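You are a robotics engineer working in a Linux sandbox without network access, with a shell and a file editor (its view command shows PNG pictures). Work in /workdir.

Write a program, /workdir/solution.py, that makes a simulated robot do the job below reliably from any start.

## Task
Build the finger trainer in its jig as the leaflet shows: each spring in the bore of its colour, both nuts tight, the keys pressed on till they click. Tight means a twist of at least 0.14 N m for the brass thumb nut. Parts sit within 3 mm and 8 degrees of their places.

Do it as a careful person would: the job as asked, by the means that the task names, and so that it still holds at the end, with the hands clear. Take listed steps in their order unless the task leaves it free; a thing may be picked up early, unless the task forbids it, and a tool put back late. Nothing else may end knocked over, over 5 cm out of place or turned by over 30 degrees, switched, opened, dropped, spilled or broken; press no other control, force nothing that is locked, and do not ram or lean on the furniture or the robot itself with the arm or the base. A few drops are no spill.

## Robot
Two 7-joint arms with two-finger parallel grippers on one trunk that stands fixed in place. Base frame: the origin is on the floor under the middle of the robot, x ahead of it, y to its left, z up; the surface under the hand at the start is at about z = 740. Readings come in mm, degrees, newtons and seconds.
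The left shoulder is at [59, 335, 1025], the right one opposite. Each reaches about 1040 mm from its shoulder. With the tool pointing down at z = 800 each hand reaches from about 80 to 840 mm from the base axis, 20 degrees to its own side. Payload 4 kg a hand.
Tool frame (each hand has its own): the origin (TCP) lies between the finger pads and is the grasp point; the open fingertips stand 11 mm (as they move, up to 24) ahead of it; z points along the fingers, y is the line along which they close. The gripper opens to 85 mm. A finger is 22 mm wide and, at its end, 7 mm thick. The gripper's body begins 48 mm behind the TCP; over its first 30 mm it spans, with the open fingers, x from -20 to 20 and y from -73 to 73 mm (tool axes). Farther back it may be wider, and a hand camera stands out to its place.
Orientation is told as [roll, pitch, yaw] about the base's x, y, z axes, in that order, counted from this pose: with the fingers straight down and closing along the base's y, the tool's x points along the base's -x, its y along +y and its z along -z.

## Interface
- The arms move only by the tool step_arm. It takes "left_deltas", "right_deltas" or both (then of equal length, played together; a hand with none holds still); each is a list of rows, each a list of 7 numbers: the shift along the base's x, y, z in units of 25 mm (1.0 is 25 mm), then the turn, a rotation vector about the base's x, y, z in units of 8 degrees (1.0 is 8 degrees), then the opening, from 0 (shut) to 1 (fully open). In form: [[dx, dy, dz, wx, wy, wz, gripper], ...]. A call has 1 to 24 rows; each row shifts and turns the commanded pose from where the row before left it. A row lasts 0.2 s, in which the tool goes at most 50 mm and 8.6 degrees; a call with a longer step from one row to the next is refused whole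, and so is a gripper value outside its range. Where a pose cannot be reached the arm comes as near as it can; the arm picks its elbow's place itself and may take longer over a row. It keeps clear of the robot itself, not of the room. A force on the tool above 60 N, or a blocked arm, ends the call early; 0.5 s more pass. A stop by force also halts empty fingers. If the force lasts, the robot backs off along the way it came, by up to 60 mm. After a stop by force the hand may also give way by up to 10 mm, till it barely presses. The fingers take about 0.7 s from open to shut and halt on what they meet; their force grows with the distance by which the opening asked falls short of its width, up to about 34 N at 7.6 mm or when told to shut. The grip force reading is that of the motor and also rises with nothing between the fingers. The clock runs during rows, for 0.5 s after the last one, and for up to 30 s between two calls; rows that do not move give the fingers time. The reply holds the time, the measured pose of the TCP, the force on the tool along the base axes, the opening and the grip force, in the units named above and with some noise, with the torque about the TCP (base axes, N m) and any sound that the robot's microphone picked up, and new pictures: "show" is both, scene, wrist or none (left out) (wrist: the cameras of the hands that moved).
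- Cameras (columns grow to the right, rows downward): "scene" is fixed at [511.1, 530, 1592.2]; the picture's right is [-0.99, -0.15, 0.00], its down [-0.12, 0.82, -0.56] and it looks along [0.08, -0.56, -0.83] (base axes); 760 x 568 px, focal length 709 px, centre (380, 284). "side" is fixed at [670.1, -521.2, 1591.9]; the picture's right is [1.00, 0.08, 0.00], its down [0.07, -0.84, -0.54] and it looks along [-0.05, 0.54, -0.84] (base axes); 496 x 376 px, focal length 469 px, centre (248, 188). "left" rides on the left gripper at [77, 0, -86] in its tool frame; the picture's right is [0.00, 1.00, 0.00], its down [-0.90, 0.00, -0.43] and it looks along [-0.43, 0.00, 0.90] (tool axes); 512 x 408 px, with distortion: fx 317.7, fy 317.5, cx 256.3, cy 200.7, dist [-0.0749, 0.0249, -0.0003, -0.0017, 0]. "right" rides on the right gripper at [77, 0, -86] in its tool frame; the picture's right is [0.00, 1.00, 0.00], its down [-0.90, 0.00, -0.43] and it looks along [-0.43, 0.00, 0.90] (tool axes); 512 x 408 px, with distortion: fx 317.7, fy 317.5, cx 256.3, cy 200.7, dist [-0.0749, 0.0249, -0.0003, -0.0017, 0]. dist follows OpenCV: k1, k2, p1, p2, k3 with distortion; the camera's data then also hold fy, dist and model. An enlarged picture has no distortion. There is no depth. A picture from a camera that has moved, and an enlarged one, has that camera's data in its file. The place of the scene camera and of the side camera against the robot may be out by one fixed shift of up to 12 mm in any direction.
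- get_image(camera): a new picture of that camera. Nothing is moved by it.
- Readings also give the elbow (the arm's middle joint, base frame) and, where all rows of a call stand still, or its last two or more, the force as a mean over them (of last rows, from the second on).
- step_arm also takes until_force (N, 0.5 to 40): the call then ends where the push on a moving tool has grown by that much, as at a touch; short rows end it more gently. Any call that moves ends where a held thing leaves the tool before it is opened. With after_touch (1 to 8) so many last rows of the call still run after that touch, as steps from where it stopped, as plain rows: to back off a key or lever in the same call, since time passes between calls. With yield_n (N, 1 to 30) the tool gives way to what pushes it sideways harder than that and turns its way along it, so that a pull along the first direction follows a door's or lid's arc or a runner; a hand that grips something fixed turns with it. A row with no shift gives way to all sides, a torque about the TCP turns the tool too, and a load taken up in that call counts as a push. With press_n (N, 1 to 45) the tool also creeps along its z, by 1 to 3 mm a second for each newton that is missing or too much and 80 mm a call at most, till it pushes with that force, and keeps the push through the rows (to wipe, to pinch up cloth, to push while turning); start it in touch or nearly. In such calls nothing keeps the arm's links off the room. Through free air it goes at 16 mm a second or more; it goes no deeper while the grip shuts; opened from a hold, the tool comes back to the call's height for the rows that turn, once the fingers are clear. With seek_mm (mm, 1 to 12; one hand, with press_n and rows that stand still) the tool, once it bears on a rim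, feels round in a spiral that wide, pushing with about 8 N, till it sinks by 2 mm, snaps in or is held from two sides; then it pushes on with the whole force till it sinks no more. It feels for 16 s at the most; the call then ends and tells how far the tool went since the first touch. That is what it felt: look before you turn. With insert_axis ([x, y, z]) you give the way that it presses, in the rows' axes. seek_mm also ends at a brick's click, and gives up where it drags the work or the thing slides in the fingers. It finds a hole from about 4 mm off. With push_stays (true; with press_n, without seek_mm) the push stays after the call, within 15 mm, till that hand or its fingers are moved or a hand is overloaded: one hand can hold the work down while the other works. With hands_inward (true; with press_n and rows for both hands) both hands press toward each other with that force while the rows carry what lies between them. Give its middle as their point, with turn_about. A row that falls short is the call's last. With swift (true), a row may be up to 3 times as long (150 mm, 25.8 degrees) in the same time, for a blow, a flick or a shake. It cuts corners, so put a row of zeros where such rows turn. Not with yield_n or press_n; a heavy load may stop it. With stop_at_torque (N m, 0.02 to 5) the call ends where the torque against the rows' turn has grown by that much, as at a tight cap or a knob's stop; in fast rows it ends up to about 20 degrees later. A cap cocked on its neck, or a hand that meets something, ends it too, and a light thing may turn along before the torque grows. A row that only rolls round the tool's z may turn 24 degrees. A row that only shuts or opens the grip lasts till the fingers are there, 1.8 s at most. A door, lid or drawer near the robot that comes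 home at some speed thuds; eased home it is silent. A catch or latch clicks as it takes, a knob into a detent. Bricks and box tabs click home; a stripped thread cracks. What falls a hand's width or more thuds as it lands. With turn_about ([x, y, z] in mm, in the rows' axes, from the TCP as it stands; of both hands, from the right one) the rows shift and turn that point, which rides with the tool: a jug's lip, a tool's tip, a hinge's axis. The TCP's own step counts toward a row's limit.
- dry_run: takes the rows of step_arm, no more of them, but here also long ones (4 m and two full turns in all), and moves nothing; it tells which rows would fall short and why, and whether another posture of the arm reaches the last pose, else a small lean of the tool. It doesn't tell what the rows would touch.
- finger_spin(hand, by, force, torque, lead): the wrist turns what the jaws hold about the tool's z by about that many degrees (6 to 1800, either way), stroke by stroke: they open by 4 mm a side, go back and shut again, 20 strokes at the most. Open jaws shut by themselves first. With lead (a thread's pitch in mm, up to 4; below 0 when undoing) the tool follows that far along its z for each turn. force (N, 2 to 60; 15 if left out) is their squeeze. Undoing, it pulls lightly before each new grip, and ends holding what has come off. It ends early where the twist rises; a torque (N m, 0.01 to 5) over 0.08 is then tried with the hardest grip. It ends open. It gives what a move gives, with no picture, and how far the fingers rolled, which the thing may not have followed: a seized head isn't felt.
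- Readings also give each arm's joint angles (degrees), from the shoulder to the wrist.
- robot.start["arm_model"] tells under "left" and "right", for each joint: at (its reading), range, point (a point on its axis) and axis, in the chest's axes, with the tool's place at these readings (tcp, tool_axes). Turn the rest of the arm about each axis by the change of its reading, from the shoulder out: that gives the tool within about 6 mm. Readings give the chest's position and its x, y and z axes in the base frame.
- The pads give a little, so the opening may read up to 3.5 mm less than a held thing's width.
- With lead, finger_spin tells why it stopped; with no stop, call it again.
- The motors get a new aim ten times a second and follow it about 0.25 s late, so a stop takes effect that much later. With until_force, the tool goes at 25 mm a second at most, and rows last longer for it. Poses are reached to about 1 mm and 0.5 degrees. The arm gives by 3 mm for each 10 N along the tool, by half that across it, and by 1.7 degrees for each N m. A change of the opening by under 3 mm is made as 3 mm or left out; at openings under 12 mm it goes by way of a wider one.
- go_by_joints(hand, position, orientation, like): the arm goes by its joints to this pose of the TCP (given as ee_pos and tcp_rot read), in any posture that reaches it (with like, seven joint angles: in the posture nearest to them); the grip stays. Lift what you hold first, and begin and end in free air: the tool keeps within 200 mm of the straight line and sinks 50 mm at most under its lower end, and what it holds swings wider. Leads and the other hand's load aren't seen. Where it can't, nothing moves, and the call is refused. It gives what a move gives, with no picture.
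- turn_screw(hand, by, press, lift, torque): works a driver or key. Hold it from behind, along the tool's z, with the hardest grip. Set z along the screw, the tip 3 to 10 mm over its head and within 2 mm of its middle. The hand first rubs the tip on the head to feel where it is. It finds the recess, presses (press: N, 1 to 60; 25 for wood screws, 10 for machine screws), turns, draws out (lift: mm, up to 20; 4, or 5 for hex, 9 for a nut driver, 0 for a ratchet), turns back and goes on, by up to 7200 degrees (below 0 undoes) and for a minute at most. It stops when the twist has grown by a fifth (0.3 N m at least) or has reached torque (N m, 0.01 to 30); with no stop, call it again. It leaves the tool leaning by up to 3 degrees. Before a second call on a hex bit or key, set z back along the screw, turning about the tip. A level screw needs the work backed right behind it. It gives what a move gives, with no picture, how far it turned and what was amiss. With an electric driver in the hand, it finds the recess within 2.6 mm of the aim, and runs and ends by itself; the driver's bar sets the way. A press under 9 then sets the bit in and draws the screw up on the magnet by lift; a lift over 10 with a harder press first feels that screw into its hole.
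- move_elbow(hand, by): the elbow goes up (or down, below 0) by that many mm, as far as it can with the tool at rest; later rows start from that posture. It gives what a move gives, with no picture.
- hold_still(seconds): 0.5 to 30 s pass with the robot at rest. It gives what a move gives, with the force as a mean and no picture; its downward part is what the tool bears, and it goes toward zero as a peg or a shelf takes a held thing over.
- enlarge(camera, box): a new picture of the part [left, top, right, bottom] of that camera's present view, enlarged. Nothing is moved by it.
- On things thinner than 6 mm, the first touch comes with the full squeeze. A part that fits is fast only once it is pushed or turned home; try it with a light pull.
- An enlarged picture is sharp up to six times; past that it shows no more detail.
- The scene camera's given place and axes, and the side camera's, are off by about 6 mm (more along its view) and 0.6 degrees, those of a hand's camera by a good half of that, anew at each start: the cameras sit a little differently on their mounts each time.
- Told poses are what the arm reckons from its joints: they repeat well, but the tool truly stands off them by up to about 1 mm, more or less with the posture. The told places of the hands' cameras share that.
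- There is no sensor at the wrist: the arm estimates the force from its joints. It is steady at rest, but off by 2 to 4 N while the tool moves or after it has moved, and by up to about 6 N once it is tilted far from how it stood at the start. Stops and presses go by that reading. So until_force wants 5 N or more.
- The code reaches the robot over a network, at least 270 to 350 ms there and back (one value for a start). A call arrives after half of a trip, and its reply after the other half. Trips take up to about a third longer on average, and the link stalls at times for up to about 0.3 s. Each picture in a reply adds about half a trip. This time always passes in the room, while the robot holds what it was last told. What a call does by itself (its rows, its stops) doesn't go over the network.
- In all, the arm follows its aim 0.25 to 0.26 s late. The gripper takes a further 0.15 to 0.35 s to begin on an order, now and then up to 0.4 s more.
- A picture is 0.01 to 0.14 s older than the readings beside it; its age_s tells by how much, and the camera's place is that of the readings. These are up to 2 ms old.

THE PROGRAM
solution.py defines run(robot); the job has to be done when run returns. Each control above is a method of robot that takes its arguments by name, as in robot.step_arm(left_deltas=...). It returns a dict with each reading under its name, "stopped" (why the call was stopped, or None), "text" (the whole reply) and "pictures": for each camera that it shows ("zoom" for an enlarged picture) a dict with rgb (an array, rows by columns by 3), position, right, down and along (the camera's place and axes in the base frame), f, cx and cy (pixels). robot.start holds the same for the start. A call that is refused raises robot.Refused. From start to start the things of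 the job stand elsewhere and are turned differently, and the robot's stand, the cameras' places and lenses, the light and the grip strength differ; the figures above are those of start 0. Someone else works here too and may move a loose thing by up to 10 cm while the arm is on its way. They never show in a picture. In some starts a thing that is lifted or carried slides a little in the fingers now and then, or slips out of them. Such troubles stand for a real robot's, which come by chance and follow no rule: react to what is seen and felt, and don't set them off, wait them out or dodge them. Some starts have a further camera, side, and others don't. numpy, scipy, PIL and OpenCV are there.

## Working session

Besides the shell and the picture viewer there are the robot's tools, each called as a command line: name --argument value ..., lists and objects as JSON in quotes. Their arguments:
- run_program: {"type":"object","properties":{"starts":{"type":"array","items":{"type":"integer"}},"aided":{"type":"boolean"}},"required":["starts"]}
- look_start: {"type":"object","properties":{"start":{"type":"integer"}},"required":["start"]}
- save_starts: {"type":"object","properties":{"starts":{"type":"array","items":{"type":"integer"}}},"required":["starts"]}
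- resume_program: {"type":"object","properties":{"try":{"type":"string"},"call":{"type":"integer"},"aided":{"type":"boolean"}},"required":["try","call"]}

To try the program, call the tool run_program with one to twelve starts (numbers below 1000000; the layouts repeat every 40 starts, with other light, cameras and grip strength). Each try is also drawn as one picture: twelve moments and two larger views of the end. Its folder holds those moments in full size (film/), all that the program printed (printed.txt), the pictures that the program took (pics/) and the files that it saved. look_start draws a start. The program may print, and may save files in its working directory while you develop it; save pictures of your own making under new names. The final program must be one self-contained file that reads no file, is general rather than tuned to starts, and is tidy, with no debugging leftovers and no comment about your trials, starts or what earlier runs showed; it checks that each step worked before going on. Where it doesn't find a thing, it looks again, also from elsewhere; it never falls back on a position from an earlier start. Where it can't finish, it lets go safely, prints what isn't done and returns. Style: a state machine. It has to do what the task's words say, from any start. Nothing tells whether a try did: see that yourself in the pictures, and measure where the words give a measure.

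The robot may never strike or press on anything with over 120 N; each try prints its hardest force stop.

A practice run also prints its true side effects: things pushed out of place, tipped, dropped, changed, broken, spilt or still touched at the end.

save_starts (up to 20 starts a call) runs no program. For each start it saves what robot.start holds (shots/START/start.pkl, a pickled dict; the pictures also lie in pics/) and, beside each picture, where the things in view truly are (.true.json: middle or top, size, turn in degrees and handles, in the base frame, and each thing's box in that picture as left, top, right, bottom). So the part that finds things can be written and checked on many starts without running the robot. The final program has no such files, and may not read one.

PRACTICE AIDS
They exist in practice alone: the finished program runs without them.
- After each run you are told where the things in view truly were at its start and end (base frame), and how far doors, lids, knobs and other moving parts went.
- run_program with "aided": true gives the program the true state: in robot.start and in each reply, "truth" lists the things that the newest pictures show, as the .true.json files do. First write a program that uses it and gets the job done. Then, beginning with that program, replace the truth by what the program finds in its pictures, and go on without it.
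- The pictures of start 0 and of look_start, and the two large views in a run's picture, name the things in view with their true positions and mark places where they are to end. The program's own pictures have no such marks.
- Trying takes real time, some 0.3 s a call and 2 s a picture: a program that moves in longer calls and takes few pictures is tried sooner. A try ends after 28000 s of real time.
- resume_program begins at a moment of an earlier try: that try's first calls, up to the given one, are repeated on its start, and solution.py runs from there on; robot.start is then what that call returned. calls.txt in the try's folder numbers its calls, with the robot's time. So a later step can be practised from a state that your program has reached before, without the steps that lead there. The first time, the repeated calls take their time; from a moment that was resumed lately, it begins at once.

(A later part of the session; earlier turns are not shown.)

```bash
cd /workdir && cat src/d_shapes.py src/e_parts.py
```

```text
# ----------------------------------------------------------------------------
# The parts' shapes.  Each has its origin in the middle of its foot and z up;
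# the x of the long ones points to the round end.  The jig's origin is on the
# floor of its pocket.  An outline gives the edges that show from a place.
# ----------------------------------------------------------------------------

JIG_FLOOR, JIG_DEPTH = 10.0, 14.0
JIG_BASE, JIG_BLOCK = (115.0, 40.0, 0.0), (90.0, 22.0, JIG_DEPTH)
FRAME_HEIGHT, POST_TOP, STUD_TOP, STUD_X = 34.0, 53.0, 70.0, 66.0
BORES = {"yellow": -33.0, "red": -11.0, "green": 11.0, "blue": 33.0}
PLATE_THICKNESS = 6.0
TRAY_HEIGHT = 16.0
TRAINER = (78.0, 12.0, 88.0)


def rim(eye, radius, z, count, far=False, half_span=75.0, x=0.0):
    """The stretch of a level circle that faces the eye, or lies away from it."""
    return arc((x, 0, z), radius, count, heading(eye - x * X) + 180 * far, half_span)


def flanks(eye, radius, low, high, count, x=0.0):
    """The two lines at which an upright cylinder ends as seen from the eye."""
    distance = norm((eye - x * X)[:2])
    if distance < 1.5 * radius:
        return []
    spots = [x * X + turn(Z, heading(eye - x * X) + side * np.degrees(np.arccos(radius / distance))) @ X * radius
             for side in (1, -1)]
    return [line(spot + low * Z, spot + high * Z, count) for spot in spots]


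def jig_outline(eye):
    z = JIG_DEPTH
    edges = [line((-78.65, -10, z), (-78.65, 10, z), 8), arc((STUD_X, 0, z), 12.65, 12, 0, 85)]
    for side in (1, -1):
        edges += [line((-84, side * 22, z), (84, side * 22, z), 20),
                  line((side * 90, -16, z), (side * 90, 16, z), 10),
                  line((-75, side * 12.65, z), (64, side * 12.65, z), 20)]
    return edges


def label_outline(x):
    """The coloured strips on either side of a bore."""
    z, edges = FRAME_HEIGHT + 0.2, []
    for side in (1, -1):
        edges.append(line((x - 6, side * 8.5, z), (x + 6, side * 8.5, z), 4))
        edges += [line((x + end, side * 9, z), (x + end, side * 12, z), 1) for end in (7, -7)]
    return edges


def bore_outline(eye, x=0.0):
    return [arc((x, 0, FRAME_HEIGHT), 6.92, 16), *label_outline(x)]


def post_outline(eye, x):
    return [*flanks(eye, 2.45, POST_TOP + 8, STUD_TOP - 2, 4, x), rim(eye, 8.0, POST_TOP - 1.5, 8, far=True, x=x)]


def frame_top_outline(eye, bore=bore_outline):
    z, far = FRAME_HEIGHT, -12 * np.sign(eye[1])
    edges = [line((-78, -11, z), (-78, 11, z), 6)]
    for x in BORES.values():
        edges += bore(eye, x)
    for side in (1, -1):
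        edges += [line((side * 42, far, z), (side * 58, far, z), 5), *post_outline(eye, side * STUD_X)]
    return edges


def frame_outline(eye):
    edges, near, z = frame_top_outline(eye), 12.2 * np.sign(eye[1]), FRAME_HEIGHT
    if abs(eye[1]) > 30:
        edges.append(line((-70, near, 0), (60, near, 0), 20))
        for x in BORES.values():
            edges += [line((x - 6, near, z - 12), (x + 6, near, z - 12), 4)]
            edges += [line((x + end, near, z - 11), (x + end, near, z - 1), 3) for end in (7, -7)]
    return edges


def filled_frame_outline(eye):
    """The frame with springs and plungers in it, which hide the bores and the far strips."""
    near = np.sign(eye[1])
    edges = frame_top_outline(eye, lambda eye, x: [edge for edge in label_outline(x) if edge[0, 0, 1] * near > 0])
    for x in BORES.values():
        edges += [line((x + end, near * 12.2, FRAME_HEIGHT - 11), (x + end, near * 12.2, FRAME_HEIGHT - 1), 2)
                  for end in (7, -7) if abs(eye[1]) > 30]
    return edges + [arc((side * STUD_X, 0, STUD_TOP - 0.5), 2.2, 8) for side in (1, -1)]


def plate_edge_outline(eye):
    edges = []
    for side in (1, -1):
        z = 0 if side * eye[1] > 14 else PLATE_THICKNESS
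        edges += [line((-62, side * 12, z), (62, side * 12, z), 24),
                  arc((side * STUD_X, 0, PLATE_THICKNESS), 12.0, 12, 90 - side * 90, 70)]
    return edges


def plate_outline(eye):
    holes = [arc((x, 0, PLATE_THICKNESS), 4.78, 14) for x in BORES.values()]
    holes += [arc((side * STUD_X, 0, PLATE_THICKNESS), 3.15, 10) for side in (1, -1)]
    return holes + plate_edge_outline(eye)


def stud_outline(eye):
    """A stud as it stands out of the plate; the origin is that of the frame, under the stud."""
    plate_top = POST_TOP + PLATE_THICKNESS
    return [rim(eye, 2.45, STUD_TOP - 0.8, 10, far=True, half_span=90),
            *flanks(eye, 2.45, plate_top + 2, STUD_TOP - 1, 5), rim(eye, 3.15, plate_top, 8)]


def spring_top_outline(eye):
    return [rim(eye, 6.35, 39.2, 16, far=True, half_span=100), arc((0, 0, 39.2), 4.85, 16)]


def spring_outline(eye):
    return [*spring_top_outline(eye), rim(eye, 6.35, 0.8, 14), *flanks(eye, 6.2, 3, 37, 8)]


def plunger_top_outline(eye):
    return [rim(eye, 4.0, 40.5, 12, far=True, half_span=90), *flanks(eye, 4.0, 24, 39, 6)]


def plunger_outline(eye):
    return [*plunger_top_outline(eye), rim(eye, 7.45, 12.5, 18, half_span=95)]


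def nut_top_outline(eye):
    return [arc((0, 0, 24), 9.0, 24), arc((0, 0, 24), 2.8, 14)]


def nut_outline(eye):
    return [*nut_top_outline(eye), rim(eye, 7.0, 0.3, 8, half_span=50)]


def key_outline(eye):
    return [rim(eye, 9.5, 13.0, 18, far=True, half_span=85), rim(eye, 9.5, 0.4, 18, half_span=80),
            *flanks(eye, 9.5, 1, 12, 4)]


# ----------------------------------------------------------------------------
# The kinds of part, and the leaflet's steps
# ----------------------------------------------------------------------------

@dataclass(frozen=True, eq=False)
class Kind:
    """How a thing is known in a picture."""
    name: str
    colour: str
    size: tuple                 # half length, half width, height
    areas: tuple                # least and most mm² of its colour
    outline: Callable
    marks: dict                 # points on it that show a colour
    raised: float = 0.0         # how far its tray or its rest holds it over the table

    @property
    def long(self):
        return self.size[0] > self.size[1]

    def box(self, where):
        return corners(where, *self.size)


@dataclass(frozen=True, eq=False)
class Pinch:
    """One way of setting the fingers on a part."""
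    angles: tuple       # the tool's attitude against the part
    x: float            # where along the part
    cost: float


@dataclass(frozen=True, eq=False)
class Grip:
    """How a part is held."""
    waist: float        # the height that comes between the pads
    lowest: float       # the height of the pads' lowest corner
    width: float        # as the jaws read it
    squeeze: float      # the opening asked for
    opening: float      # on the way to it
    alike: tuple        # turns about its upright that leave it the same
    pinches: tuple


@dataclass(frozen=True, eq=False)
class Seat:
    """Where a part goes; heights are those of its foot over the frame's foot."""
    entry: float            # where it first meets what it goes on
    height: float           # where it comes to rest when it is put on
    base: Callable          # the outline of what it goes on
    base_height: float      # of that outline's origin
    base_size: tuple
    standoff: tuple         # from where both show: away from the camera, toward the robot
    fitted: Callable        # its own outline once it is on


@dataclass(frozen=True, eq=False)
class Step:
    text: str
    kind: Kind
    grip: Grip
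    seat: Seat
    x: float = 0.0
    tighten: bool = False


def spots(xs, ys, z):
    return np.array(list(product(xs, ys, [z])), float)


def ring(radius, z):
    return arc((0, 0, z), radius, 12)[:, 0]


JIG = Kind("jig", "orange", JIG_BLOCK, (2000, 8000), jig_outline,
           {"orange": np.r_[spots((-84, 84), (0,), JIG_DEPTH), spots((75.5, 77), (-11, 11), JIG_DEPTH)]}, JIG_FLOOR)
FRAME = Kind("frame", "red", (78, 12, STUD_TOP), (15, 800), frame_outline,
             {colour: spots((x - 4, x, x + 4), (-10.3, 10.3), FRAME_HEIGHT) for colour, x in BORES.items()})
SPRINGS = {colour: Kind(f"{colour} spring", colour, (6.5, 6.5, 40), (25, 800), spring_outline,
                        {colour: ring(5.6, 39.5)}, TRAY_HEIGHT) for colour in BORES}
PLUNGER = Kind("plunger", "white", (7.5, 7.5, 42), (25, 600), plunger_outline,
               {"white": np.r_[ring(1.5, 42), ring(6, 14)]}, TRAY_HEIGHT - 12)
PLATE = Kind("plate", "white", (78, 12, PLATE_THICKNESS), (1200, 5000), plate_outline,
             {"white": spots((-48, -22, 0, 22, 48), (-8, 8), PLATE_THICKNESS)}, 12.0)
NUT = Kind("nut", "brass", (9, 9, 24), (100, 750), nut_outline, {"brass": ring(6, 24)})
KEY = Kind("key", "teal", (9.5, 9.5, 14), (150, 700), key_outline, {"teal": ring(5, 14)})

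ROUND = tuple(range(0, 360, 15))
LEANING = tuple(Pinch((0, pitch, 0), 0, abs(pitch - WORK_PITCH) / 4) for pitch in (-18, -24, -12, -30, -6, 0, -38))
BY_POST = tuple(Pinch((side + yaw, pitch, 0), -STUD_X, abs(yaw) / 5 - pitch / 4)
                for yaw, pitch, side in product((0, 15, -15), (-22, -30, -38), (90, -90)))
BY_EDGES = tuple(Pinch((0, pitch, side * roll), x, roll / 2 - pitch / 5 + abs(x) / 6) for roll, pitch, side, x
                 in product((0, 5, 9, 12, 15, 18, 21), (-18, -28), (1, -1), (0, 25, -25)))
FRAME_GRIP = Grip(46, 35.6, 16.0, 0, 30, (0,), BY_POST)
SPRING_GRIP = Grip(33, 26.8, 12.7, 9, 28, ROUND, LEANING)
PLUNGER_GRIP = Grip(34, 25.5, 7.6, 0, 24, ROUND, LEANING)
PLATE_GRIP = Grip(3, -4.0, 24.5, 0, 37, (0, 180), BY_EDGES)
NUT_GRIP = Grip(17, 8.5, 18.2, 0, 32, ROUND, LEANING)
KEY_GRIP = Grip(7, 1.6, 18.8, 0, 32, ROUND, LEANING)

SPRING_HEIGHT, PLUNGER_HEIGHT, NUT_HEIGHT, KEY_HEIGHT = 8.0, 36.0, POST_TOP + PLATE_THICKNESS, 70.5
FRAME_SEAT = Seat(JIG_DEPTH, 0, jig_outline, 0, JIG_BLOCK, (40, 0), frame_top_outline)
SPRING_SEAT = Seat(FRAME_HEIGHT, SPRING_HEIGHT, bore_outline, 0, (9, 12, FRAME_HEIGHT), (8, 0), spring_top_outline)
PLUNGER_SEAT = Seat(48, PLUNGER_HEIGHT, spring_top_outline, SPRING_HEIGHT, (7, 7, 40), (8, 0), plunger_outline)
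PLATE_SEAT = Seat(78, POST_TOP, filled_frame_outline, 0, (78, 12, STUD_TOP), (50, 50), plate_edge_outline)
NUT_SEAT = Seat(STUD_TOP, 64.3, stud_outline, 0, (6, 6, STUD_TOP), (8, 0), nut_top_outline)
KEY_SEAT = Seat(78, 75.5, plunger_top_outline, PLUNGER_HEIGHT, (6, 6, 42), (8, 0), key_outline)

STEPS = (
    Step("put the frame in the jig", FRAME, FRAME_GRIP, FRAME_SEAT),
    *(Step(f"put in the {colour} spring", SPRINGS[colour], SPRING_GRIP, SPRING_SEAT, BORES[colour])
      for colour in reversed(BORES)),
    *(Step(f"put a plunger on the {colour} spring", PLUNGER, PLUNGER_GRIP, PLUNGER_SEAT, BORES[colour])
      for colour in reversed(BORES)),
    Step("put on the guide plate", PLATE, PLATE_GRIP, PLATE_SEAT),
    Step("put on the nut at the square end", NUT, NUT_GRIP, NUT_SEAT, -STUD_X),
    Step("put on the nut at the round end", NUT, NUT_GRIP, NUT_SEAT, STUD_X),
    Step("tighten the nut at the square end", NUT, NUT_GRIP, NUT_SEAT, -STUD_X, tighten=True),
    Step("tighten the nut at the round end", NUT, NUT_GRIP, NUT_SEAT, STUD_X, tighten=True),
    *(Step(f"press on the key over the {colour} spring", KEY, KEY_GRIP, KEY_SEAT, x) for colour, x in BORES.items()),
)


# ----------------------------------------------------------------------------
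# Finding things
# ----------------------------------------------------------------------------

TOLD_TABLE_HEIGHT = 740.0


@dataclass(eq=False)
class Lead:
    """A patch of colour that may be a part."""
    kind: Kind
    where: np.ndarray
    likely: bool


def grown(mask, pixels):
    kernel = cv2.getStructuringElement(cv2.MORPH_ELLIPSE, (2 * pixels + 1,) * 2)
    return cv2.dilate(mask.astype(np.uint8), kernel) > 0


def patches(mask, thinnest):
    """The mask's patches, with small gaps closed and thin lines left out."""
    solid = grown(~grown(~grown(mask, 2), 2 + thinnest), thinnest)
    count, labels, stats, _ = cv2.connectedComponentsWithStats(solid.astype(np.uint8))
    return [labels == label for label in range(1, count) if 15 < stats[label, cv2.CC_STAT_AREA] < 30000]


def frame_by_labels(view, red_label):
    """The pose at which the frame's row of labels fits round a red patch, or None."""
    around = pose_grid(red_label @ pose(-BORES["red"] * X), red_label, (0, 14, 2), (1, 14, 2), (5, 180, 5))
    shown = []
    for colour, points in FRAME.marks.items():
        tint = cv2.GaussianBlur(grown(view.mask(colour), 1).astype(np.float32), (0, 0), 1.5, borderType=0)
        shown.append(view.sample(tint, view.project(apply_each(around, points))).mean(1))
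    merit = np.sort(shown, 0)[:-1].mean(0)
    return around[merit.argmax()] if merit.max() > 0.2 else None


def marks_shown(view, kind, where):
    return float(np.mean([view.share(colour, apply(where, points)) for colour, points in kind.marks.items()]))


def locate(view, outline, guess, reach, turn_reach=0.0, rise=0.3):
    """Finds an upright thing within reach of a guess; gives its pose and how well it fits."""
    step = max(0.4, reach / 12)
    ranges = [(0, reach, step), (1, reach, step)] + [(5, turn_reach, 0.75 * step)] * (turn_reach > 0)
    found = best_match(view, outline, guess, pose_grid(guess, guess, *ranges), 0.85 * step)
    return fit_outline([(view, outline)], found, [2, 2, rise, 0, 0, min(turn_reach, 2)])


def identify(view, kind, guesses, reach):
    """The pose of the part near one of the guesses; None if its shape or its colours aren't there."""
    best, best_merit = None, 0.0
    for guess in guesses:
        where, quality = locate(view, kind.outline, guess, reach, kind.long * reach / 2, 3.0 if kind is JIG else 0.3)
        shown = marks_shown(view, kind, where)
        if quality > 0.55 and shown > 0.5 and quality + shown > best_merit:
            best, best_merit = where, quality + shown
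    return best


def triangulate(views, outline, guess, turn_reach=0.0):
    """A thing's pose with its height, from a view from above and one from the robot's side."""
    where, _ = locate(views[0], outline, guess, 2.5, turn_reach)
    heights = pose_grid(where, pose(place_of(where)), (1, 1.6, 0.4), (2, 8, 0.4))
    return fit_outline([(view, outline) for view in views], best_match(views[1], outline, where, heights),
                       [2, 2, 3, 0, 0, turn_reach])


def hold_seen(view, kind, waist, hold):
    """How a part sits in the fingers, in which it may have slid; None if it doesn't show."""
    guess = view.tool @ hold
    pads = pose(apply(guess, waist), view.tool[:3, :3])
    tilt = 3.0 if kind.long else 0.5
    where, quality = fit_outline([(view, kind.outline)], guess, [1, 0.5, 1, tilt, 3, tilt * kind.long], pads,
                                 (2.5, 1.8, 1.2, 0.8, 0.5, 0.4))
    if quality < 0.7 or norm(apply(where, waist) - place_of(pads)) > 1.2:
        slides = pose_grid(guess, pads, (0, 7, 0.7), (2, 9, 1.5), (4, 21, 1.5))
        slid, fit = fit_outline([(view, kind.outline)], best_match(view, kind.outline, guess, slides, 0.5),
                                [4, 0.5, 4, tilt, 8, tilt * kind.long], pads, (1.8, 1.2, 0.8, 0.5, 0.4))
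        if fit > quality - 0.03:
            where, quality = slid, fit
    return inverse(view.tool) @ where if quality > 0.5 else None


class Table:
    """What has been seen on the table."""

    def __init__(self):
        self.height = TOLD_TABLE_HEIGHT
        self.jig = self.work = None
        self.leads, self.false_leads = [], []

    def set_jig(self, where):
        self.jig = self.work = where
        self.height = where[2, 3] - JIG_FLOOR
        self.leads = []

    def note(self, view, wanted):
        """Replaces the leads in a whole picture by those that it shows now."""
        usable = np.zeros(view.rgb.shape[:2], bool)
        usable[:view.free_rows] = True
        inner = (~grown(~np.pad(usable, 1), 12))[1:-1, 1:-1].astype(np.float32)
        self.leads = [lead for lead in self.leads
                      if view.sample(inner, view.project(place_of(lead.where)[None]))[0] < 0.5]
        wood, bare = view.mask("wood"), view.mask("mat")
        if self.jig is not None:
            usable &= ~view.covered_by(corners(self.jig, *TRAINER), 1.5)
            bare &= ~view.covered_by(corners(self.jig, *JIG_BASE, -JIG_FLOOR), 3)
        for kind in wanted:
            for patch in patches(view.mask(kind.colour) & usable, 1 + (kind.colour == "white")):
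                around = grown(patch, 9) & ~grown(patch, 4) & usable
                where = self.guess_pose(view, kind, patch, wood[around].sum() > 0.4 * around.sum())
                if where is not None and not any(near(lead, kind, where, 12) for lead in self.false_leads):
                    likely = kind.long or (wood | bare)[around].sum() > 0.6 * around.sum()
                    self.leads = [lead for lead in self.leads if not near(lead, kind, where, 12 + kind.size[0] / 2)]
                    self.leads.append(Lead(kind, where, likely))

    def guess_pose(self, view, kind, patch, in_tray):
        """Where a part stands that shows as this patch; None if its size is not the part's."""
        foot = self.height + kind.raised * (kind.long or in_tray)
        points = view.point_at(np.argwhere(patch)[:, ::-1], foot + kind.size[2] / 2)
        area = len(points) / view.scale_at(points.mean(0)) ** 2
        spreads, directions = np.linalg.eigh(np.cov(points[:, :2].T))
        width, length = np.sqrt(12 * np.abs(spreads))
        where = pose([*points.mean(0)[:2], foot], turn(Z, heading(directions[:, 1]) * kind.long))
        if not kind.areas[0] < area < kind.areas[1] or length > 2.6 * kind.size[0] + kind.size[2]:
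            return None
        if kind is FRAME:
            return frame_by_labels(view, where)
        return None if kind.long and not 1.2 < width / kind.size[1] < 3.4 else where

    def guesses(self, view, lead):
        """The poses that a lead leaves open."""
        if lead.kind is JIG:
            return [lead.where, lead.where @ pose(axes=turn(Z, 180))]
        if lead.kind is PLATE:
            off_its_rest = view.point_at(view.project(place_of(lead.where)), self.height)
            return [lead.where, pose(off_its_rest, lead.where[:3, :3])]
        return [lead.where]

    def nearest_lead(self, kind, place, unlikely_too):
        leads = [lead for lead in self.leads if lead.kind is kind and (lead.likely or unlikely_too)]
        return min(leads, key=lambda lead: norm(place_of(lead.where) - place), default=None)

    def rule_out(self, lead):
        self.false_leads.append(lead)
        self.leads = [other for other in self.leads if not near(other, lead.kind, lead.where, 1)]

    def clear(self, kind, where):
        """Forgets the leads at the place from which a part has been taken."""
        self.leads = [lead for lead in self.leads if box_distance(place_of(lead.where), where, *kind.size) > 8]


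def near(lead, kind, where, distance):
    return lead.kind is kind and norm((place_of(lead.where) - place_of(where))[:2]) < distance
```

```bash
cd /workdir && cat src/f_planning.py src/g_job.py src/z_dev.py
```

```text
# ----------------------------------------------------------------------------
# Choosing a grip
# ----------------------------------------------------------------------------

HOVER, STANDOFF_HEIGHT = 32.0, 50.0
SET_DOWN_COST, ARM_CHANGE_COST, FAILED_GRIP_COST = 18.0, 6.0, 25.0


@dataclass(eq=False)
class Plan:
    arm: Arm
    part: np.ndarray    # where the part stands
    waist: np.ndarray   # its point between the pads
    hold: np.ndarray    # the part in the tool's axes
    flip: float | None  # its turn against the frame; None if it has to be set down and taken anew

    @property
    def grasp(self):
        return self.part @ inverse(self.hold)


def pinching(point, axes, lowest, width):
    """The tool's pose with a point between its pads, and their lowest corner at a height."""
    depth = (point[2] - lowest - PAD_HALF_WIDTH * abs(axes[2, 0])) / -axes[2, 2]
    return pose(point + axes[:, 2] * (depth - fingertip_reach(width)), axes)


def standoff_from(tool, seat):
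    """The pose, from the tool's at the entry, at which the camera sees the seat beside the part."""
    away, inward = seat.standoff
    return shifted(tool, Z * STANDOFF_HEIGHT - away * unit(tool[:3, 0] * [1, 1, 0]) - inward * X)


def strain(arm, *tools):
    """A cost that grows as the arm nears the end of its reach."""
    if not all(arm.reaches(tool) for tool in tools):
        return np.inf
    return max(max(arm.stretch(tool) for tool in tools) - 710, 0) / 3


class Planner:
    """Chooses grips and free places, from a whole picture taken over a part."""

    def __init__(self, table, view, step, part):
        self.table, self.view, self.step, self.part = table, view, step, part
        taken = ~view.mask("mat") & ~view.covered_by(step.kind.box(part), 2)
        taken[view.free_rows:] = False
        in_tray = not step.kind.long and part[2, 3] > table.height + 2
        self.gaps = self.gaps_to(taken)
        self.gaps_here = self.gaps_to(taken & ~view.mask("wood")) if in_tray else self.gaps
        self.hand = hand_points(step.grip.opening)

    def gaps_to(self, taken):
        """For each pixel, how many mm it is from the nearest thing."""
        free = ~grown(~grown(~taken, 2), 2)
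        return cv2.distanceTransform(free.astype(np.uint8), cv2.DIST_L2, 3) / self.view.scale_at(place_of(self.part))

    def crowding(self, tool, gaps):
        """A cost for a hand that comes near other things; endless if it meets the table or the jig."""
        points = apply(tool, self.hand)
        heights = points[:, 2] - self.table.height
        if heights.min() < 0.3 or any(box_distance(points, self.table.jig, *box).min() < 1.5
                                      for box in (JIG_BASE, JIG_BLOCK, TRAINER)):
            return np.inf
        nearness = np.clip(1 - self.view.sample(gaps, self.view.project(points)) / 4, 0, 1)
        return float((nearness * np.clip(1 - heights / 75, 0, 1) ** 2).sum())

    def way_in(self, arm, hold, angles):
        """The cost of putting the part on as it is held, and its turn against the frame."""
        step, options = self.step, [(SET_DOWN_COST, None)]
        for flip in (0, 180) if 180 in step.grip.alike else (0,):
            entry = self.table.work @ pose([step.x, 0, step.seat.entry], turn(Z, flip)) @ inverse(hold)
            if angles[1] > -35:
                options.append((strain(arm, shifted(entry, Z * 15)), flip))
        return min(options, key=lambda option: option[0])

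    def best_grip(self, arms, arm_at_work, failed):
        """The best plan for taking the part, or None; failed lists grasps that came to nothing."""
        grip, best, least = self.step.grip, None, np.inf
        for arm, pinch in product(arms, grip.pinches):
            angles, waist = pinch.angles, np.array([pinch.x, 0, grip.waist])
            table_needs = 1 + (grip.opening / 2 + PAD_THICKNESS) * abs(np.sin(np.radians(angles[2])))
            lowest = max(grip.lowest, self.table.height + table_needs - self.part[2, 3])
            if lowest > grip.lowest + 6:
                continue
            hold = inverse(pinching(waist, attitude(*angles), lowest, grip.width))
            way_cost, flip = self.way_in(arm, hold, angles)
            for spin in grip.alike:
                plan = Plan(arm, self.part @ pose(axes=turn(Z, spin)), waist, hold, flip)
                cost = (way_cost + pinch.cost + ARM_CHANGE_COST * (arm is not arm_at_work)
                        + strain(arm, plan.grasp, shifted(plan.grasp, Z * HOVER))
                        + abs(wrap(attitude_angles(plan.grasp[:3, :3])[0] - 90 * arm.side)) / 60)
                if cost < least:
                    cost += self.crowding(plan.grasp, self.gaps_here) + FAILED_GRIP_COST * sum(
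                        abs(step_between(plan.grasp, other)).max() < 20 for other in failed)
                if cost < least:
                    best, least = plan, cost
        return best

    def free_place(self, arm, hold):
        """Where the part can be set down as it is held, in easy reach; None if nowhere."""
        kind, best, least = self.step.kind, None, np.inf
        turns = [heading(self.table.work[:3, 0]) + spin for spin in self.step.grip.alike[::1 if kind.long else 3]]
        for x, y in product(range(460, 680, 30), self.part[1, 3] + np.arange(-150, 151, 30)):
            for yaw in turns:
                where = pose([x, y, self.table.height], turn(Z, yaw))
                footprint = apply(where, spots(np.linspace(-1, 1, 9) * kind.size[0], (0,), 0))
                pixels = self.view.project(footprint)
                if not (self.view.shows(footprint, 15).all() and pixels[:, 1].max() < self.view.free_rows - 15):
                    continue
                room = min(self.view.sample(self.gaps, pixels).min(),
                           box_distance(footprint, self.table.jig, *JIG_BASE).min())
                tool = where @ inverse(hold)
                cost = (max(50 - room, 0) if room > 20 else np.inf) + strain(arm, tool) + norm(
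                    step_between(arm.aim, tool)) / 40
                if cost < least:
                    cost += self.crowding(tool, self.gaps)
                if cost < least:
                    best, least = where, cost
        return best


# ----------------------------------------------------------------------------
# The state machine
# ----------------------------------------------------------------------------

PARKING = (480.0, 340.0, 950.0)
LOOKOUTS_Y = (30, 200, 370, -30, -200, -370)
LOOKOUT_ROUNDS = ((690, 330), (610, 300), (740, 260))     # x of the camera, and its height over the table
OVERVIEW_HEIGHT, TRAVEL_HEIGHT = 290.0, 150.0
THREAD_PITCH, NUT_TORQUE = 0.8, 0.2
HARDEST_PRESS = 48.0


class State(Enum):
    PREPARE = "prepare"
    NEXT_STEP = "next_step"
    SEARCH = "search"
    FIND = "find"
    PICK = "pick"
    SET_DOWN = "set_down"
    AIM = "aim"
    INSERT = "insert"
    PRESS = "press"
    RELEASE = "release"
    CHECK = "check"
    LOST = "lost"
    TIGHTEN = "tighten"
    INSPECT = "inspect"
    GIVE_UP = "give_up"
    FINISH = "finish"
    DONE = "done"


MOST_VISITS = {State.FIND: 30, State.PICK: 9, State.AIM: 10, State.CHECK: 8, State.TIGHTEN: 6, State.INSPECT: 3}


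class Job:
    """Each state is a method that does its share of the work and names the next state."""

    def __init__(self, robot):
        self.rig, self.table = Rig(robot), Table()
        self.arm = self.rig.left
        self.to_do = list(STEPS)
        self.trouble = ""
        self.lookout_visits = Counter()
        self.planner = self.plan = self.target = None
        self.begin_step()

    def run(self, state=State.PREPARE):
        while state is not State.DONE:
            self.visits[state] += 1
            if self.visits[state] > MOST_VISITS.get(state, np.inf):
                state = self.fail(f"too many tries to {state.value}")
            try:
                state = getattr(self, state.value)()
            except self.rig.robot.Refused as refusal:
                state = State.DONE if state is State.FINISH else (
                    State.FINISH if state is State.GIVE_UP else self.fail(f"a move was refused: {refusal}"))

    # What the states share

    @property
    def step(self):
        return self.to_do[0]

    @property
    def wanted(self):
        return JIG if self.table.jig is None else self.step.kind

    @property
    def holding(self):
        return self.arm.asked_opening < self.step.grip.width - 2 < self.arm.opening < self.step.grip.width + 3

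    def begin_step(self):
        self.visits, self.failed_grasps = Counter(), []
        self.hunch = place_of(self.arm.tool if self.table.jig is None else self.table.jig)
        self.begin_search(0)

    def begin_search(self, round_number):
        self.search_round, self.lookouts = round_number, list(LOOKOUTS_Y)

    def fail(self, trouble):
        self.trouble = trouble
        return State.GIVE_UP

    def travel(self, goal):
        return self.arm.travel(goal, self.table.height + TRAVEL_HEIGHT)

    def park(self):
        arm = self.arm
        self.travel(pose(np.multiply(PARKING, [1, arm.side, 1]), attitude(90 * arm.side, WORK_PITCH)))

    def use(self, arm):
        if arm is not self.arm:
            self.park()
            self.arm = arm

    def use_arm_for(self, y, leeway):
        if y * self.arm.side < -leeway:
            self.use(self.rig.left if y > 0 else self.rig.right)

    def look_over(self, place, height=OVERVIEW_HEIGHT):
        """Takes a whole picture from above a place, and notes what it shows."""
        self.travel(self.arm.over([place[0], place[1] + 25 * self.arm.side, self.table.height + height]))
        view = self.arm.look()
        self.table.note(view, [JIG] if self.wanted is JIG else {step.kind for step in self.to_do})
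        return view

    def two_views(self, box):
        """Enlarged pictures of a box on the jig, from above it and from the robot's side."""
        views = []
        for inward in (0, 110):
            self.travel(self.arm.over(box.mean(0) * [1, 1, 0] + [-inward, 25 * self.arm.side,
                                                                 self.table.height + OVERVIEW_HEIGHT]))
            views.append(self.arm.look_at(box, 4))
        return views

    def on_frame(self, x, height):
        return self.table.work @ pose([x, 0, height])

    def tool_at(self, height):
        """The tool's pose that has the held part's foot at this height, in line with its seat."""
        return self.target @ pose(Z * height, turn(Z, self.plan.flip)) @ inverse(self.plan.hold)

    def held_height(self):
        return (inverse(self.target) @ self.arm.tool @ self.plan.hold)[2, 3]

    def standoff(self):
        return self.arm.drawn_in(standoff_from(self.tool_at(self.step.seat.entry), self.step.seat), FULL_REACH - 4)

    def find_base(self, reach=3.0):
        """Looks for what the step's part goes on; gives the seat's pose, or None if it doesn't show."""
        seat = self.step.seat
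        guess = self.on_frame(self.step.x, seat.base_height)
        view = self.arm.look_at(corners(guess, *seat.base_size, 0.7 * seat.base_size[2]), 5)
        if self.holding:
            view.hidden = view.covered_by(self.step.kind.box(view.tool @ self.plan.hold), 0.5)
        base, quality = locate(view, seat.base, guess, reach, 1.5 * self.step.kind.long)
        return base @ pose(-Z * seat.base_height) if quality > 0.5 else None

    # The states

    def prepare(self):
        """Brings both hands to their sides and finds how their cameras sit."""
        for self.arm in (self.rig.right, self.rig.left):
            self.park()
            for _ in range(3):
                if self.arm.calibrate():
                    break
                self.arm.shift([50, 0, 0], rest=1)
            else:
                return self.fail(f"the {self.arm.name} camera doesn't show its fingers")
        self.begin_step()
        self.hunch[1] = 1.0
        return State.SEARCH

    def next_step(self):
        self.to_do.pop(0)
        self.begin_step()
        if not self.to_do:
            return State.INSPECT
        return State.TIGHTEN if self.step.tighten else State.FIND

    def search(self):
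        """Looks down from the next lookout; when all have been tried, begins anew from others."""
        if not self.lookouts:
            if self.search_round + 1 == len(LOOKOUT_ROUNDS):
                return self.fail(f"the {self.wanted.name} is nowhere to be seen")
            self.table.false_leads.clear()
            self.begin_search(self.search_round + 1)
        y = min(self.lookouts, key=lambda y: abs(y - self.hunch[1]) + 150 * self.lookout_visits[y])
        self.lookouts.remove(y)
        self.lookout_visits[y] += 1
        self.use_arm_for(y, 0)
        x, height = LOOKOUT_ROUNDS[self.search_round]
        self.look_over([x, y], height)
        return State.FIND

    def find(self):
        """Follows up the nearest lead, and chooses a grip if it is the part."""
        kind, table = self.wanted, self.table
        lead = table.nearest_lead(kind, self.hunch, unlikely_too=not self.lookouts)
        if lead is None:
            self.visits[State.FIND] -= 1
            return State.SEARCH
        self.hunch = place_of(lead.where)
        self.use_arm_for(self.hunch[1], 20)
        table.leads.remove(lead)
        view = self.look_over(self.hunch)
        seen = table.nearest_lead(kind, self.hunch, unlikely_too=True)
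        if seen is None or not near(seen, kind, lead.where, 30):
            return State.FIND
        where = identify(self.arm.look_at(kind.box(seen.where), 10), kind, table.guesses(view, seen), 7)
        if where is None:
            table.rule_out(seen)
            return State.FIND
        if kind is JIG:
            table.set_jig(where)
            table.note(view, {step.kind for step in self.to_do})
            self.begin_step()
            return State.FIND
        self.planner = Planner(table, view, self.step, where)
        self.plan = self.planner.best_grip(self.rig.arms, self.arm, self.failed_grasps)
        if self.plan is None:
            table.rule_out(seen)
            return State.FIND
        return State.PICK

    def pick(self):
        """Looks again from close by, grips the part and lifts it."""
        plan, kind, grip = self.plan, self.step.kind, self.step.grip
        self.use(plan.arm)
        arm = self.arm
        arm.asked_opening = grip.opening
        self.travel(shifted(plan.grasp, Z * HOVER))
        part = identify(arm.look_at(kind.box(plan.part), 7), kind, [plan.part], 4)
        if part is None:
            self.failed_grasps.append(plan.grasp)
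            return State.FIND
        plan.part = part
        arm.go(shifted(plan.grasp, Z * (HOVER - 6)), plan.grasp, speed=25, until_force=8)
        if norm(arm.miss(plan.grasp)) < 2.5:
            arm.grip(grip.squeeze)
        if not self.holding:
            self.failed_grasps.append(plan.grasp)
            arm.grip(grip.opening)
            arm.shift(Z * HOVER)
            return State.FIND
        hold = inverse(arm.tool) @ part
        plan.hold = shifted(hold, -Y * apply(hold, plan.waist)[1])
        self.table.clear(kind, part)
        arm.shift(Z * HOVER)
        if not self.holding:
            return State.LOST
        self.target = self.on_frame(self.step.x, 0)
        return State.SET_DOWN if plan.flip is None else State.AIM

    def set_down(self):
        """Stands the part on a free place in easy reach, to take it anew."""
        arm, kind, grip, plan = self.arm, self.step.kind, self.step.grip, self.plan
        place = self.planner.free_place(arm, plan.hold)
        if place is None:
            return self.fail(f"there is no free place to set the {kind.name} down")
        above = shifted(place @ inverse(plan.hold), Z * HOVER)
        arm.travel(above, above[2, 3] + 80)
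        if self.holding:
            seen = hold_seen(arm.look_at(kind.box(arm.tool @ plan.hold), 8), kind, plan.waist, plan.hold)
            plan.hold = plan.hold if seen is None else seen
            down = place @ inverse(plan.hold)
            arm.go(shifted(down, Z * 6))
            arm.go(shifted(down, -Z * 3), speed=12, until_force=6)
        if not self.holding:
            return State.LOST
        arm.grip(grip.opening)
        arm.shift(Z * HOVER)
        self.hunch = place_of(place)
        self.table.leads.append(Lead(kind, place, True))
        return State.FIND

    def aim(self):
        """Carries the part to beside its seat, and measures both from there."""
        arm, kind, plan = self.arm, self.step.kind, self.plan
        standoff = self.standoff()
        arm.travel(standoff, standoff[2, 3])
        if not self.holding:
            return State.LOST
        hold = hold_seen(arm.look_at(kind.box(arm.tool @ plan.hold), 8), kind, plan.waist, plan.hold)
        if hold is None:
            return State.AIM
        plan.hold = hold
        target = self.find_base()
        if target is None:
            return State.AIM
        self.target = target
        return State.INSERT

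    def insert(self):
        """Lowers the part onto its seat, feeling for the way in if it catches."""
        arm, kind, seat = self.arm, self.step.kind, self.step.seat
        arm.go(self.tool_at(seat.entry + (25 if kind.long else 15)))
        if self.holding:
            arm.settle(self.tool_at(seat.entry + 3))
        if not self.holding:
            return State.LOST
        slack = min(2.5, 0.7 * (seat.entry - seat.height))
        if kind is NUT:
            arm.shift(-Z * (self.held_height() - seat.height + 2), speed=12)
        else:
            arm.shift(-Z * (self.held_height() - seat.height + 2), speed=15, until_force=7)
        if self.holding and self.held_height() > seat.height + slack:
            if kind is PLATE or self.held_height() > seat.entry - 2.5:
                arm.play([STILL] * 2, press_n=6, seek_mm=3, insert_axis=[0, 0, -1])
            if self.holding and seat.height + slack < self.held_height() < seat.entry - 2.5:
                arm.shift(-Z * (self.held_height() - seat.height + 2), speed=15, until_force=10)
            if self.holding and norm(arm.miss(self.tool_at(0))[:2]) > 1.5:
                arm.go(self.tool_at(self.held_height()), speed=10)
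        if not self.holding:
            return State.RELEASE
        if self.held_height() > seat.height + slack:
            arm.shift(Z * (seat.entry + 12 - self.held_height()), speed=30)
            return State.AIM
        return State.PRESS if kind is KEY else State.RELEASE

    def press(self):
        """Pushes the key down, a little at a time and in line, till it clicks."""
        arm = self.arm
        self.rig.sounds = ""
        while self.holding and not self.rig.sounds and arm.read("contact_force")[2] < HARDEST_PRESS:
            aside = arm.miss(self.tool_at(self.held_height())) * [1, 1, 0]
            if arm.shift(-0.7 * aside - 4 * Z, speed=12, loaded=True) or arm.tool[2, 3] - arm.aim[2, 3] > 50:
                break
        if self.holding:
            arm.shift(-2 * Z, speed=12, loaded=True)
            arm.go(self.tool_at(self.held_height()), speed=30)
        return State.RELEASE

    def release(self):
        """Opens the fingers and draws back to where the seat shows."""
        arm, standoff = self.arm, self.standoff()
        arm.grip(self.step.grip.width + 10)
        clear = arm.drawn_in(shifted(arm.aim, Z * min(standoff[2, 3] - arm.aim[2, 3], 45)), FULL_REACH)
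        arm.go(clear, standoff, speed=90, rest=1)
        return State.CHECK

    def check(self):
        """Sees whether the part is on its seat."""
        step, seat = self.step, self.step.seat
        heights = (seat.height, KEY_HEIGHT) if step.kind is KEY else (seat.height,)
        view = self.arm.look_at(step.kind.box(self.target @ pose(Z * seat.height)), 7)
        for height in heights[::-1]:
            guess = self.target @ pose(Z * height)
            where, quality = locate(view, seat.fitted, guess, 2, 1.0 * step.kind.long)
            if quality > 0.5 and marks_shown(view, step.kind, where) > 0.5:
                if step.kind is FRAME:
                    self.table.work = where
                return State.NEXT_STEP
        if self.find_base() is not None:
            return State.LOST
        self.arm.shift(self.arm.side * Y * 10 - X * 10, rest=1)
        return State.CHECK

    def lost(self):
        """The part has left the fingers: looks first at the place under the hand."""
        self.hunch = apply(self.arm.tool, Z * fingertip_reach(0)) * [1, 1, 0] + Z * self.table.height
        self.arm.grip(self.step.grip.opening)
        self.table.false_leads.clear()
        self.begin_search(0)
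        self.look_over(self.hunch)
        return State.FIND

    def tighten(self):
        """Spins the nut down with the wrist till the twist is reached, and sees that it is down."""
        seat = self.on_frame(self.step.x, NUT_HEIGHT)
        self.use_arm_for(seat[1, 3], 0)
        arm = self.arm
        views = self.two_views(corners(seat, 14, 14, 30))
        nut, quality = triangulate(views, nut_top_outline, shifted(seat, Z * 2))
        if quality < 0.5:
            return State.TIGHTEN
        if self.rig.twist_reached and nut[2, 3] - seat[2, 3] < 1.8:
            self.rig.twist_reached = False
            return State.NEXT_STEP
        grasp = pose(place_of(nut) + Z * (12 + fingertip_reach(NUT_GRIP.width)), attitude(90 * arm.side))
        arm.asked_opening = NUT_GRIP.width + 10
        self.travel(shifted(grasp, Z * 25))
        arm.settle(shifted(grasp, Z * 15))
        arm.go(grasp, speed=25, until_force=8)
        arm.settle(grasp)
        self.rig.twist_reached = False
        for _ in range(5):
            stopped = arm.spin(1440, THREAD_PITCH, 15, NUT_TORQUE)
            if stopped:
                self.rig.twist_reached = "torque" in stopped
                break
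        if self.rig.twist_reached:
            arm.spin(30, THREAD_PITCH, 30, 1.5 * NUT_TORQUE)
        arm.shift(Z * 30)
        return State.TIGHTEN

    def inspect(self):
        """Measures how high the nuts and the keys stand on the plate."""
        views = self.two_views(corners(self.table.work, *TRAINER, POST_TOP))
        plate, _ = triangulate(views, plate_edge_outline, self.on_frame(0, POST_TOP), 1.0)
        for step in STEPS:
            if step.kind is KEY or step.tighten:
                height = KEY_HEIGHT if step.kind is KEY else NUT_HEIGHT
                where, quality = triangulate(views, step.seat.fitted, plate @ pose([step.x, 0, height - POST_TOP]))
                if quality < 0.4 or where[2, 3] - plate[2, 3] > height - POST_TOP + 2:
                    self.to_do.append(step)
        return self.fail("it doesn't sit as low as it should") if self.to_do else State.FINISH

    def give_up(self):
        """Sets down what is held, and tells what is left."""
        print(f"Stopped: {self.trouble}. Not done:", "; ".join(step.text for step in self.to_do))
        if self.to_do and self.holding:
            self.set_down()
        return State.FINISH

    def finish(self):
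        self.park()
        if not self.to_do:
            print("The finger trainer is built.")
        return State.DONE


def run(robot):
    Job(robot).run()


# ---- development harness
import pickle, time, io, base64, traceback, sys
np.set_printoptions(precision=2, suppress=True, linewidth=200)
KNOWN=('time','_ee_pos','_tcp_rot','_contact_force','_ft_torque','_grip_width','_grip_force','_joint angles','_elbow','chest','allow a turn','mean force','stopped')
LOG=[]
def say(*a): LOG.append(' '.join(map(str,a)))
class Spy:
    def __init__(s,robot):
        s.r=robot; s.start=robot.start; s.Refused=robot.Refused; s.log=[]; s.last=robot.start; s.tag=''; s.n=0; s.truth=robot.start.get('truth'); s.extra={'fits':[],'states':{}}; s.notes=[]
    def __getattr__(s,name):
        f=getattr(s.r,name)
        def call(**kw):
            try: r=f(**kw)
            except Exception as e: say('  REFUSED',name,e); s.n+=1; raise
            s.n+=1
            if r.get('truth'): s.truth=r['truth']
            if 'time' in r and name not in('enlarge','get_image'):
                s.last=r
                h=kw.get('hand') or ('left' if 'left_deltas' in kw else 'right')
                extra=[l for l in r['text'].split('\n') if not any(k in l.split(':')[0] for k in KNOWN)]
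                o={k:v for k,v in kw.items() if 'deltas' not in k and k not in('hand','insert_axis')}
                rows=kw.get(h+'_deltas'); d=''
                if rows: d=f"{len(rows)}x {(np.sum(rows,0)[:3]*25).round(1)}"
                say(f"  #{s.n} {r['time']:.1f} {h[0]} {name if name!='step_arm' else ''} {d} {o or ''} -> {r[h+'_ee_pos']} {r[h+'_tcp_rot']} F{r[h+'_contact_force']} w{r[h+'_grip_width']}",(r['stopped'] or '').split('; the commanded')[0],' | '.join(extra))
            for c,p in (r.get('pictures') or {}).items():
                p['index']=len(s.log); q=dict(p); q['cam']=kw.get('camera',c); q['tag']=s.tag; q['call']=s.n; q['truth']=r.get('truth')
                q['rgb']=cv2.imencode('.jpg',p['rgb'],[cv2.IMWRITE_JPEG_QUALITY,97,cv2.IMWRITE_JPEG_SAMPLING_FACTOR,cv2.IMWRITE_JPEG_SAMPLING_FACTOR_444])[1]
                s.log.append(q)
            return r
        return call
    def save(s):
        pickle.dump(s.log,open('log.pkl','wb')); pickle.dump(s.extra,open('extra.pkl','wb')); open('trace.txt','w').write('\n'.join(LOG)+'\n')
def desc(T): return f"{T[:3,3]} yaw {heading(T[:3,0]):.1f} lean {np.degrees(T[:2,2]).round(1)}"
def six(T): return np.r_[T[:3,3],turn_vector(T[:3,:3])]
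def named():
    G=globals(); N={k:v for k,v in G.items() if isinstance(v,(Kind,Grip,Seat,Pinch))}
    N.update({'spring'+k:v for k,v in SPRINGS.items()}); N.update({f'step{i}':v for i,v in enumerate(STEPS)}); N.update({'state'+v.name:v for v in State})
    N.update({'class'+k:v for k,v in G.items() if isinstance(v,type) and v.__module__==Job.__module__})
    return N
def freeze(job,state):
    N={id(v):k for k,v in named().items()}; b=io.BytesIO()
    class P(pickle.Pickler):
        def persistent_id(s,o):
            if isinstance(o,Spy): return 'spy'
            if isinstance(o,dict) and ('text' in o and 'pictures' in o): return 'start'
            if isinstance(o,np.ndarray) and o.size>3000: return 'none'
            return N.get(id(o))
    P(b).dump((job,state)); return b.getvalue()
def thaw(blob,spy):
    N=dict(named(),spy=spy,start=spy.start,none=None)
    class U(pickle.Unpickler):
        def persistent_load(s,k): return N[k]
    return U(io.BytesIO(blob)).load()
def instrument(spy):
    G=globals(); init=View.__init__; fit=fit_outline; view=Arm.view
    def arm_view(arm,picture):
        v=view(arm,picture); v.index=picture.get('index')
        if v.index is not None: spy.log[v.index].update(mount=arm.mount,opening=v.opening,mat=arm.mat)
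        return v
    Arm.view=arm_view
    def fit2(sightings,guess,*a,**k):
        T,q=fit(sightings,guess,*a,**k); o=sightings[0][1].__name__
        for v,_ in sightings: spy.extra['fits'].append((getattr(v,'index',None),o,T,q))
        say(f"    fit{len(spy.extra['fits'])-1} pic{getattr(sightings[0][0],'index',None)} {o} {desc(T)} q{q:.2f}")
        return T,q
    G['fit_outline']=fit2
    ms=marks_shown
    def ms2(*a):
        r=ms(*a); LOG[-1]+=f" marks {r:.2f}"; return r
    G['marks_shown']=ms2
    hs=hold_seen
    def hs2(view,kind,waist,hold):
        r=hs(view,kind,waist,hold)
        if r is not None: say('    hold change',(apply(r,waist)-apply(hold,waist)),turn_vector(r[:3,:3]@hold[:3,:3].T))
        return r
    G['hold_seen']=hs2
    def wrapstate(state):
        f=getattr(Job,state.value)
        def g(job):
            if state in(State.NEXT_STEP,State.FIND,State.SEARCH,State.TIGHTEN,State.AIM,State.INSERT,State.LOST,State.PICK,State.CHECK,State.INSPECT): spy.extra['states'].setdefault(spy.n,freeze(job,state))
            spy.tag=state.value+' '+(job.wanted.name if job.to_do else '')
            say(f"{state.name} [{job.step.text if job.to_do else ''}] call {spy.n} t={spy.last['time']:.0f}")
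            t0=time.process_time(); r=f(job)
            if state is State.FIND and r is State.PICK: say('    plan',job.plan.arm.name,attitude_angles(job.plan.grasp[:3,:3]),'flip',job.plan.flip,'stretch %.0f'%job.plan.arm.stretch(job.plan.grasp),'cpu %.1f'%(time.process_time()-t0))
            if state in(State.INSERT,State.PRESS): say('    held at',(inverse(job.target)@job.arm.tool@job.plan.hold)[:3,3])
            usual={'FIND':'PICK SEARCH','PICK':'AIM','AIM':'INSERT','INSERT':'RELEASE PRESS','CHECK':'NEXT_STEP'}.get(state.name)
            if usual and r.name not in usual and job.to_do: spy.notes.append(f"{len(STEPS)-len(job.to_do)}:{state.name}>{r.name}@{spy.n}")
            if spy.truth and job.to_do and state in(State.PICK,State.AIM,State.INSERT,State.CHECK,State.LOST,State.TIGHTEN):
                say('    TRUTH',[(t['centre'],t['yaw'],t['tilt']) for t in spy.truth if job.step.kind.name in t['name']])
            return r
        setattr(Job,state.value,g)
    for st in State:
        if st is not State.DONE: wrapstate(st)
def run(robot):
    spy=Spy(robot); instrument(spy); t0=time.time()
    try:
        if globals().get('BLOB'):
            job,state=thaw(base64.b64decode(BLOB),spy); spy.n=BLOBN
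        else: job,state=Job(spy),State.PREPARE
        if 'tweak' in globals(): state=tweak(job,state) or state
        job.run(state)
    except BaseException:
        say(traceback.format_exc()); raise
    finally:
        spy.save(); print(' '.join(spy.notes),f"| sim {spy.last['time']:.0f}s real {time.time()-t0:.0f}s calls {spy.n}")
```

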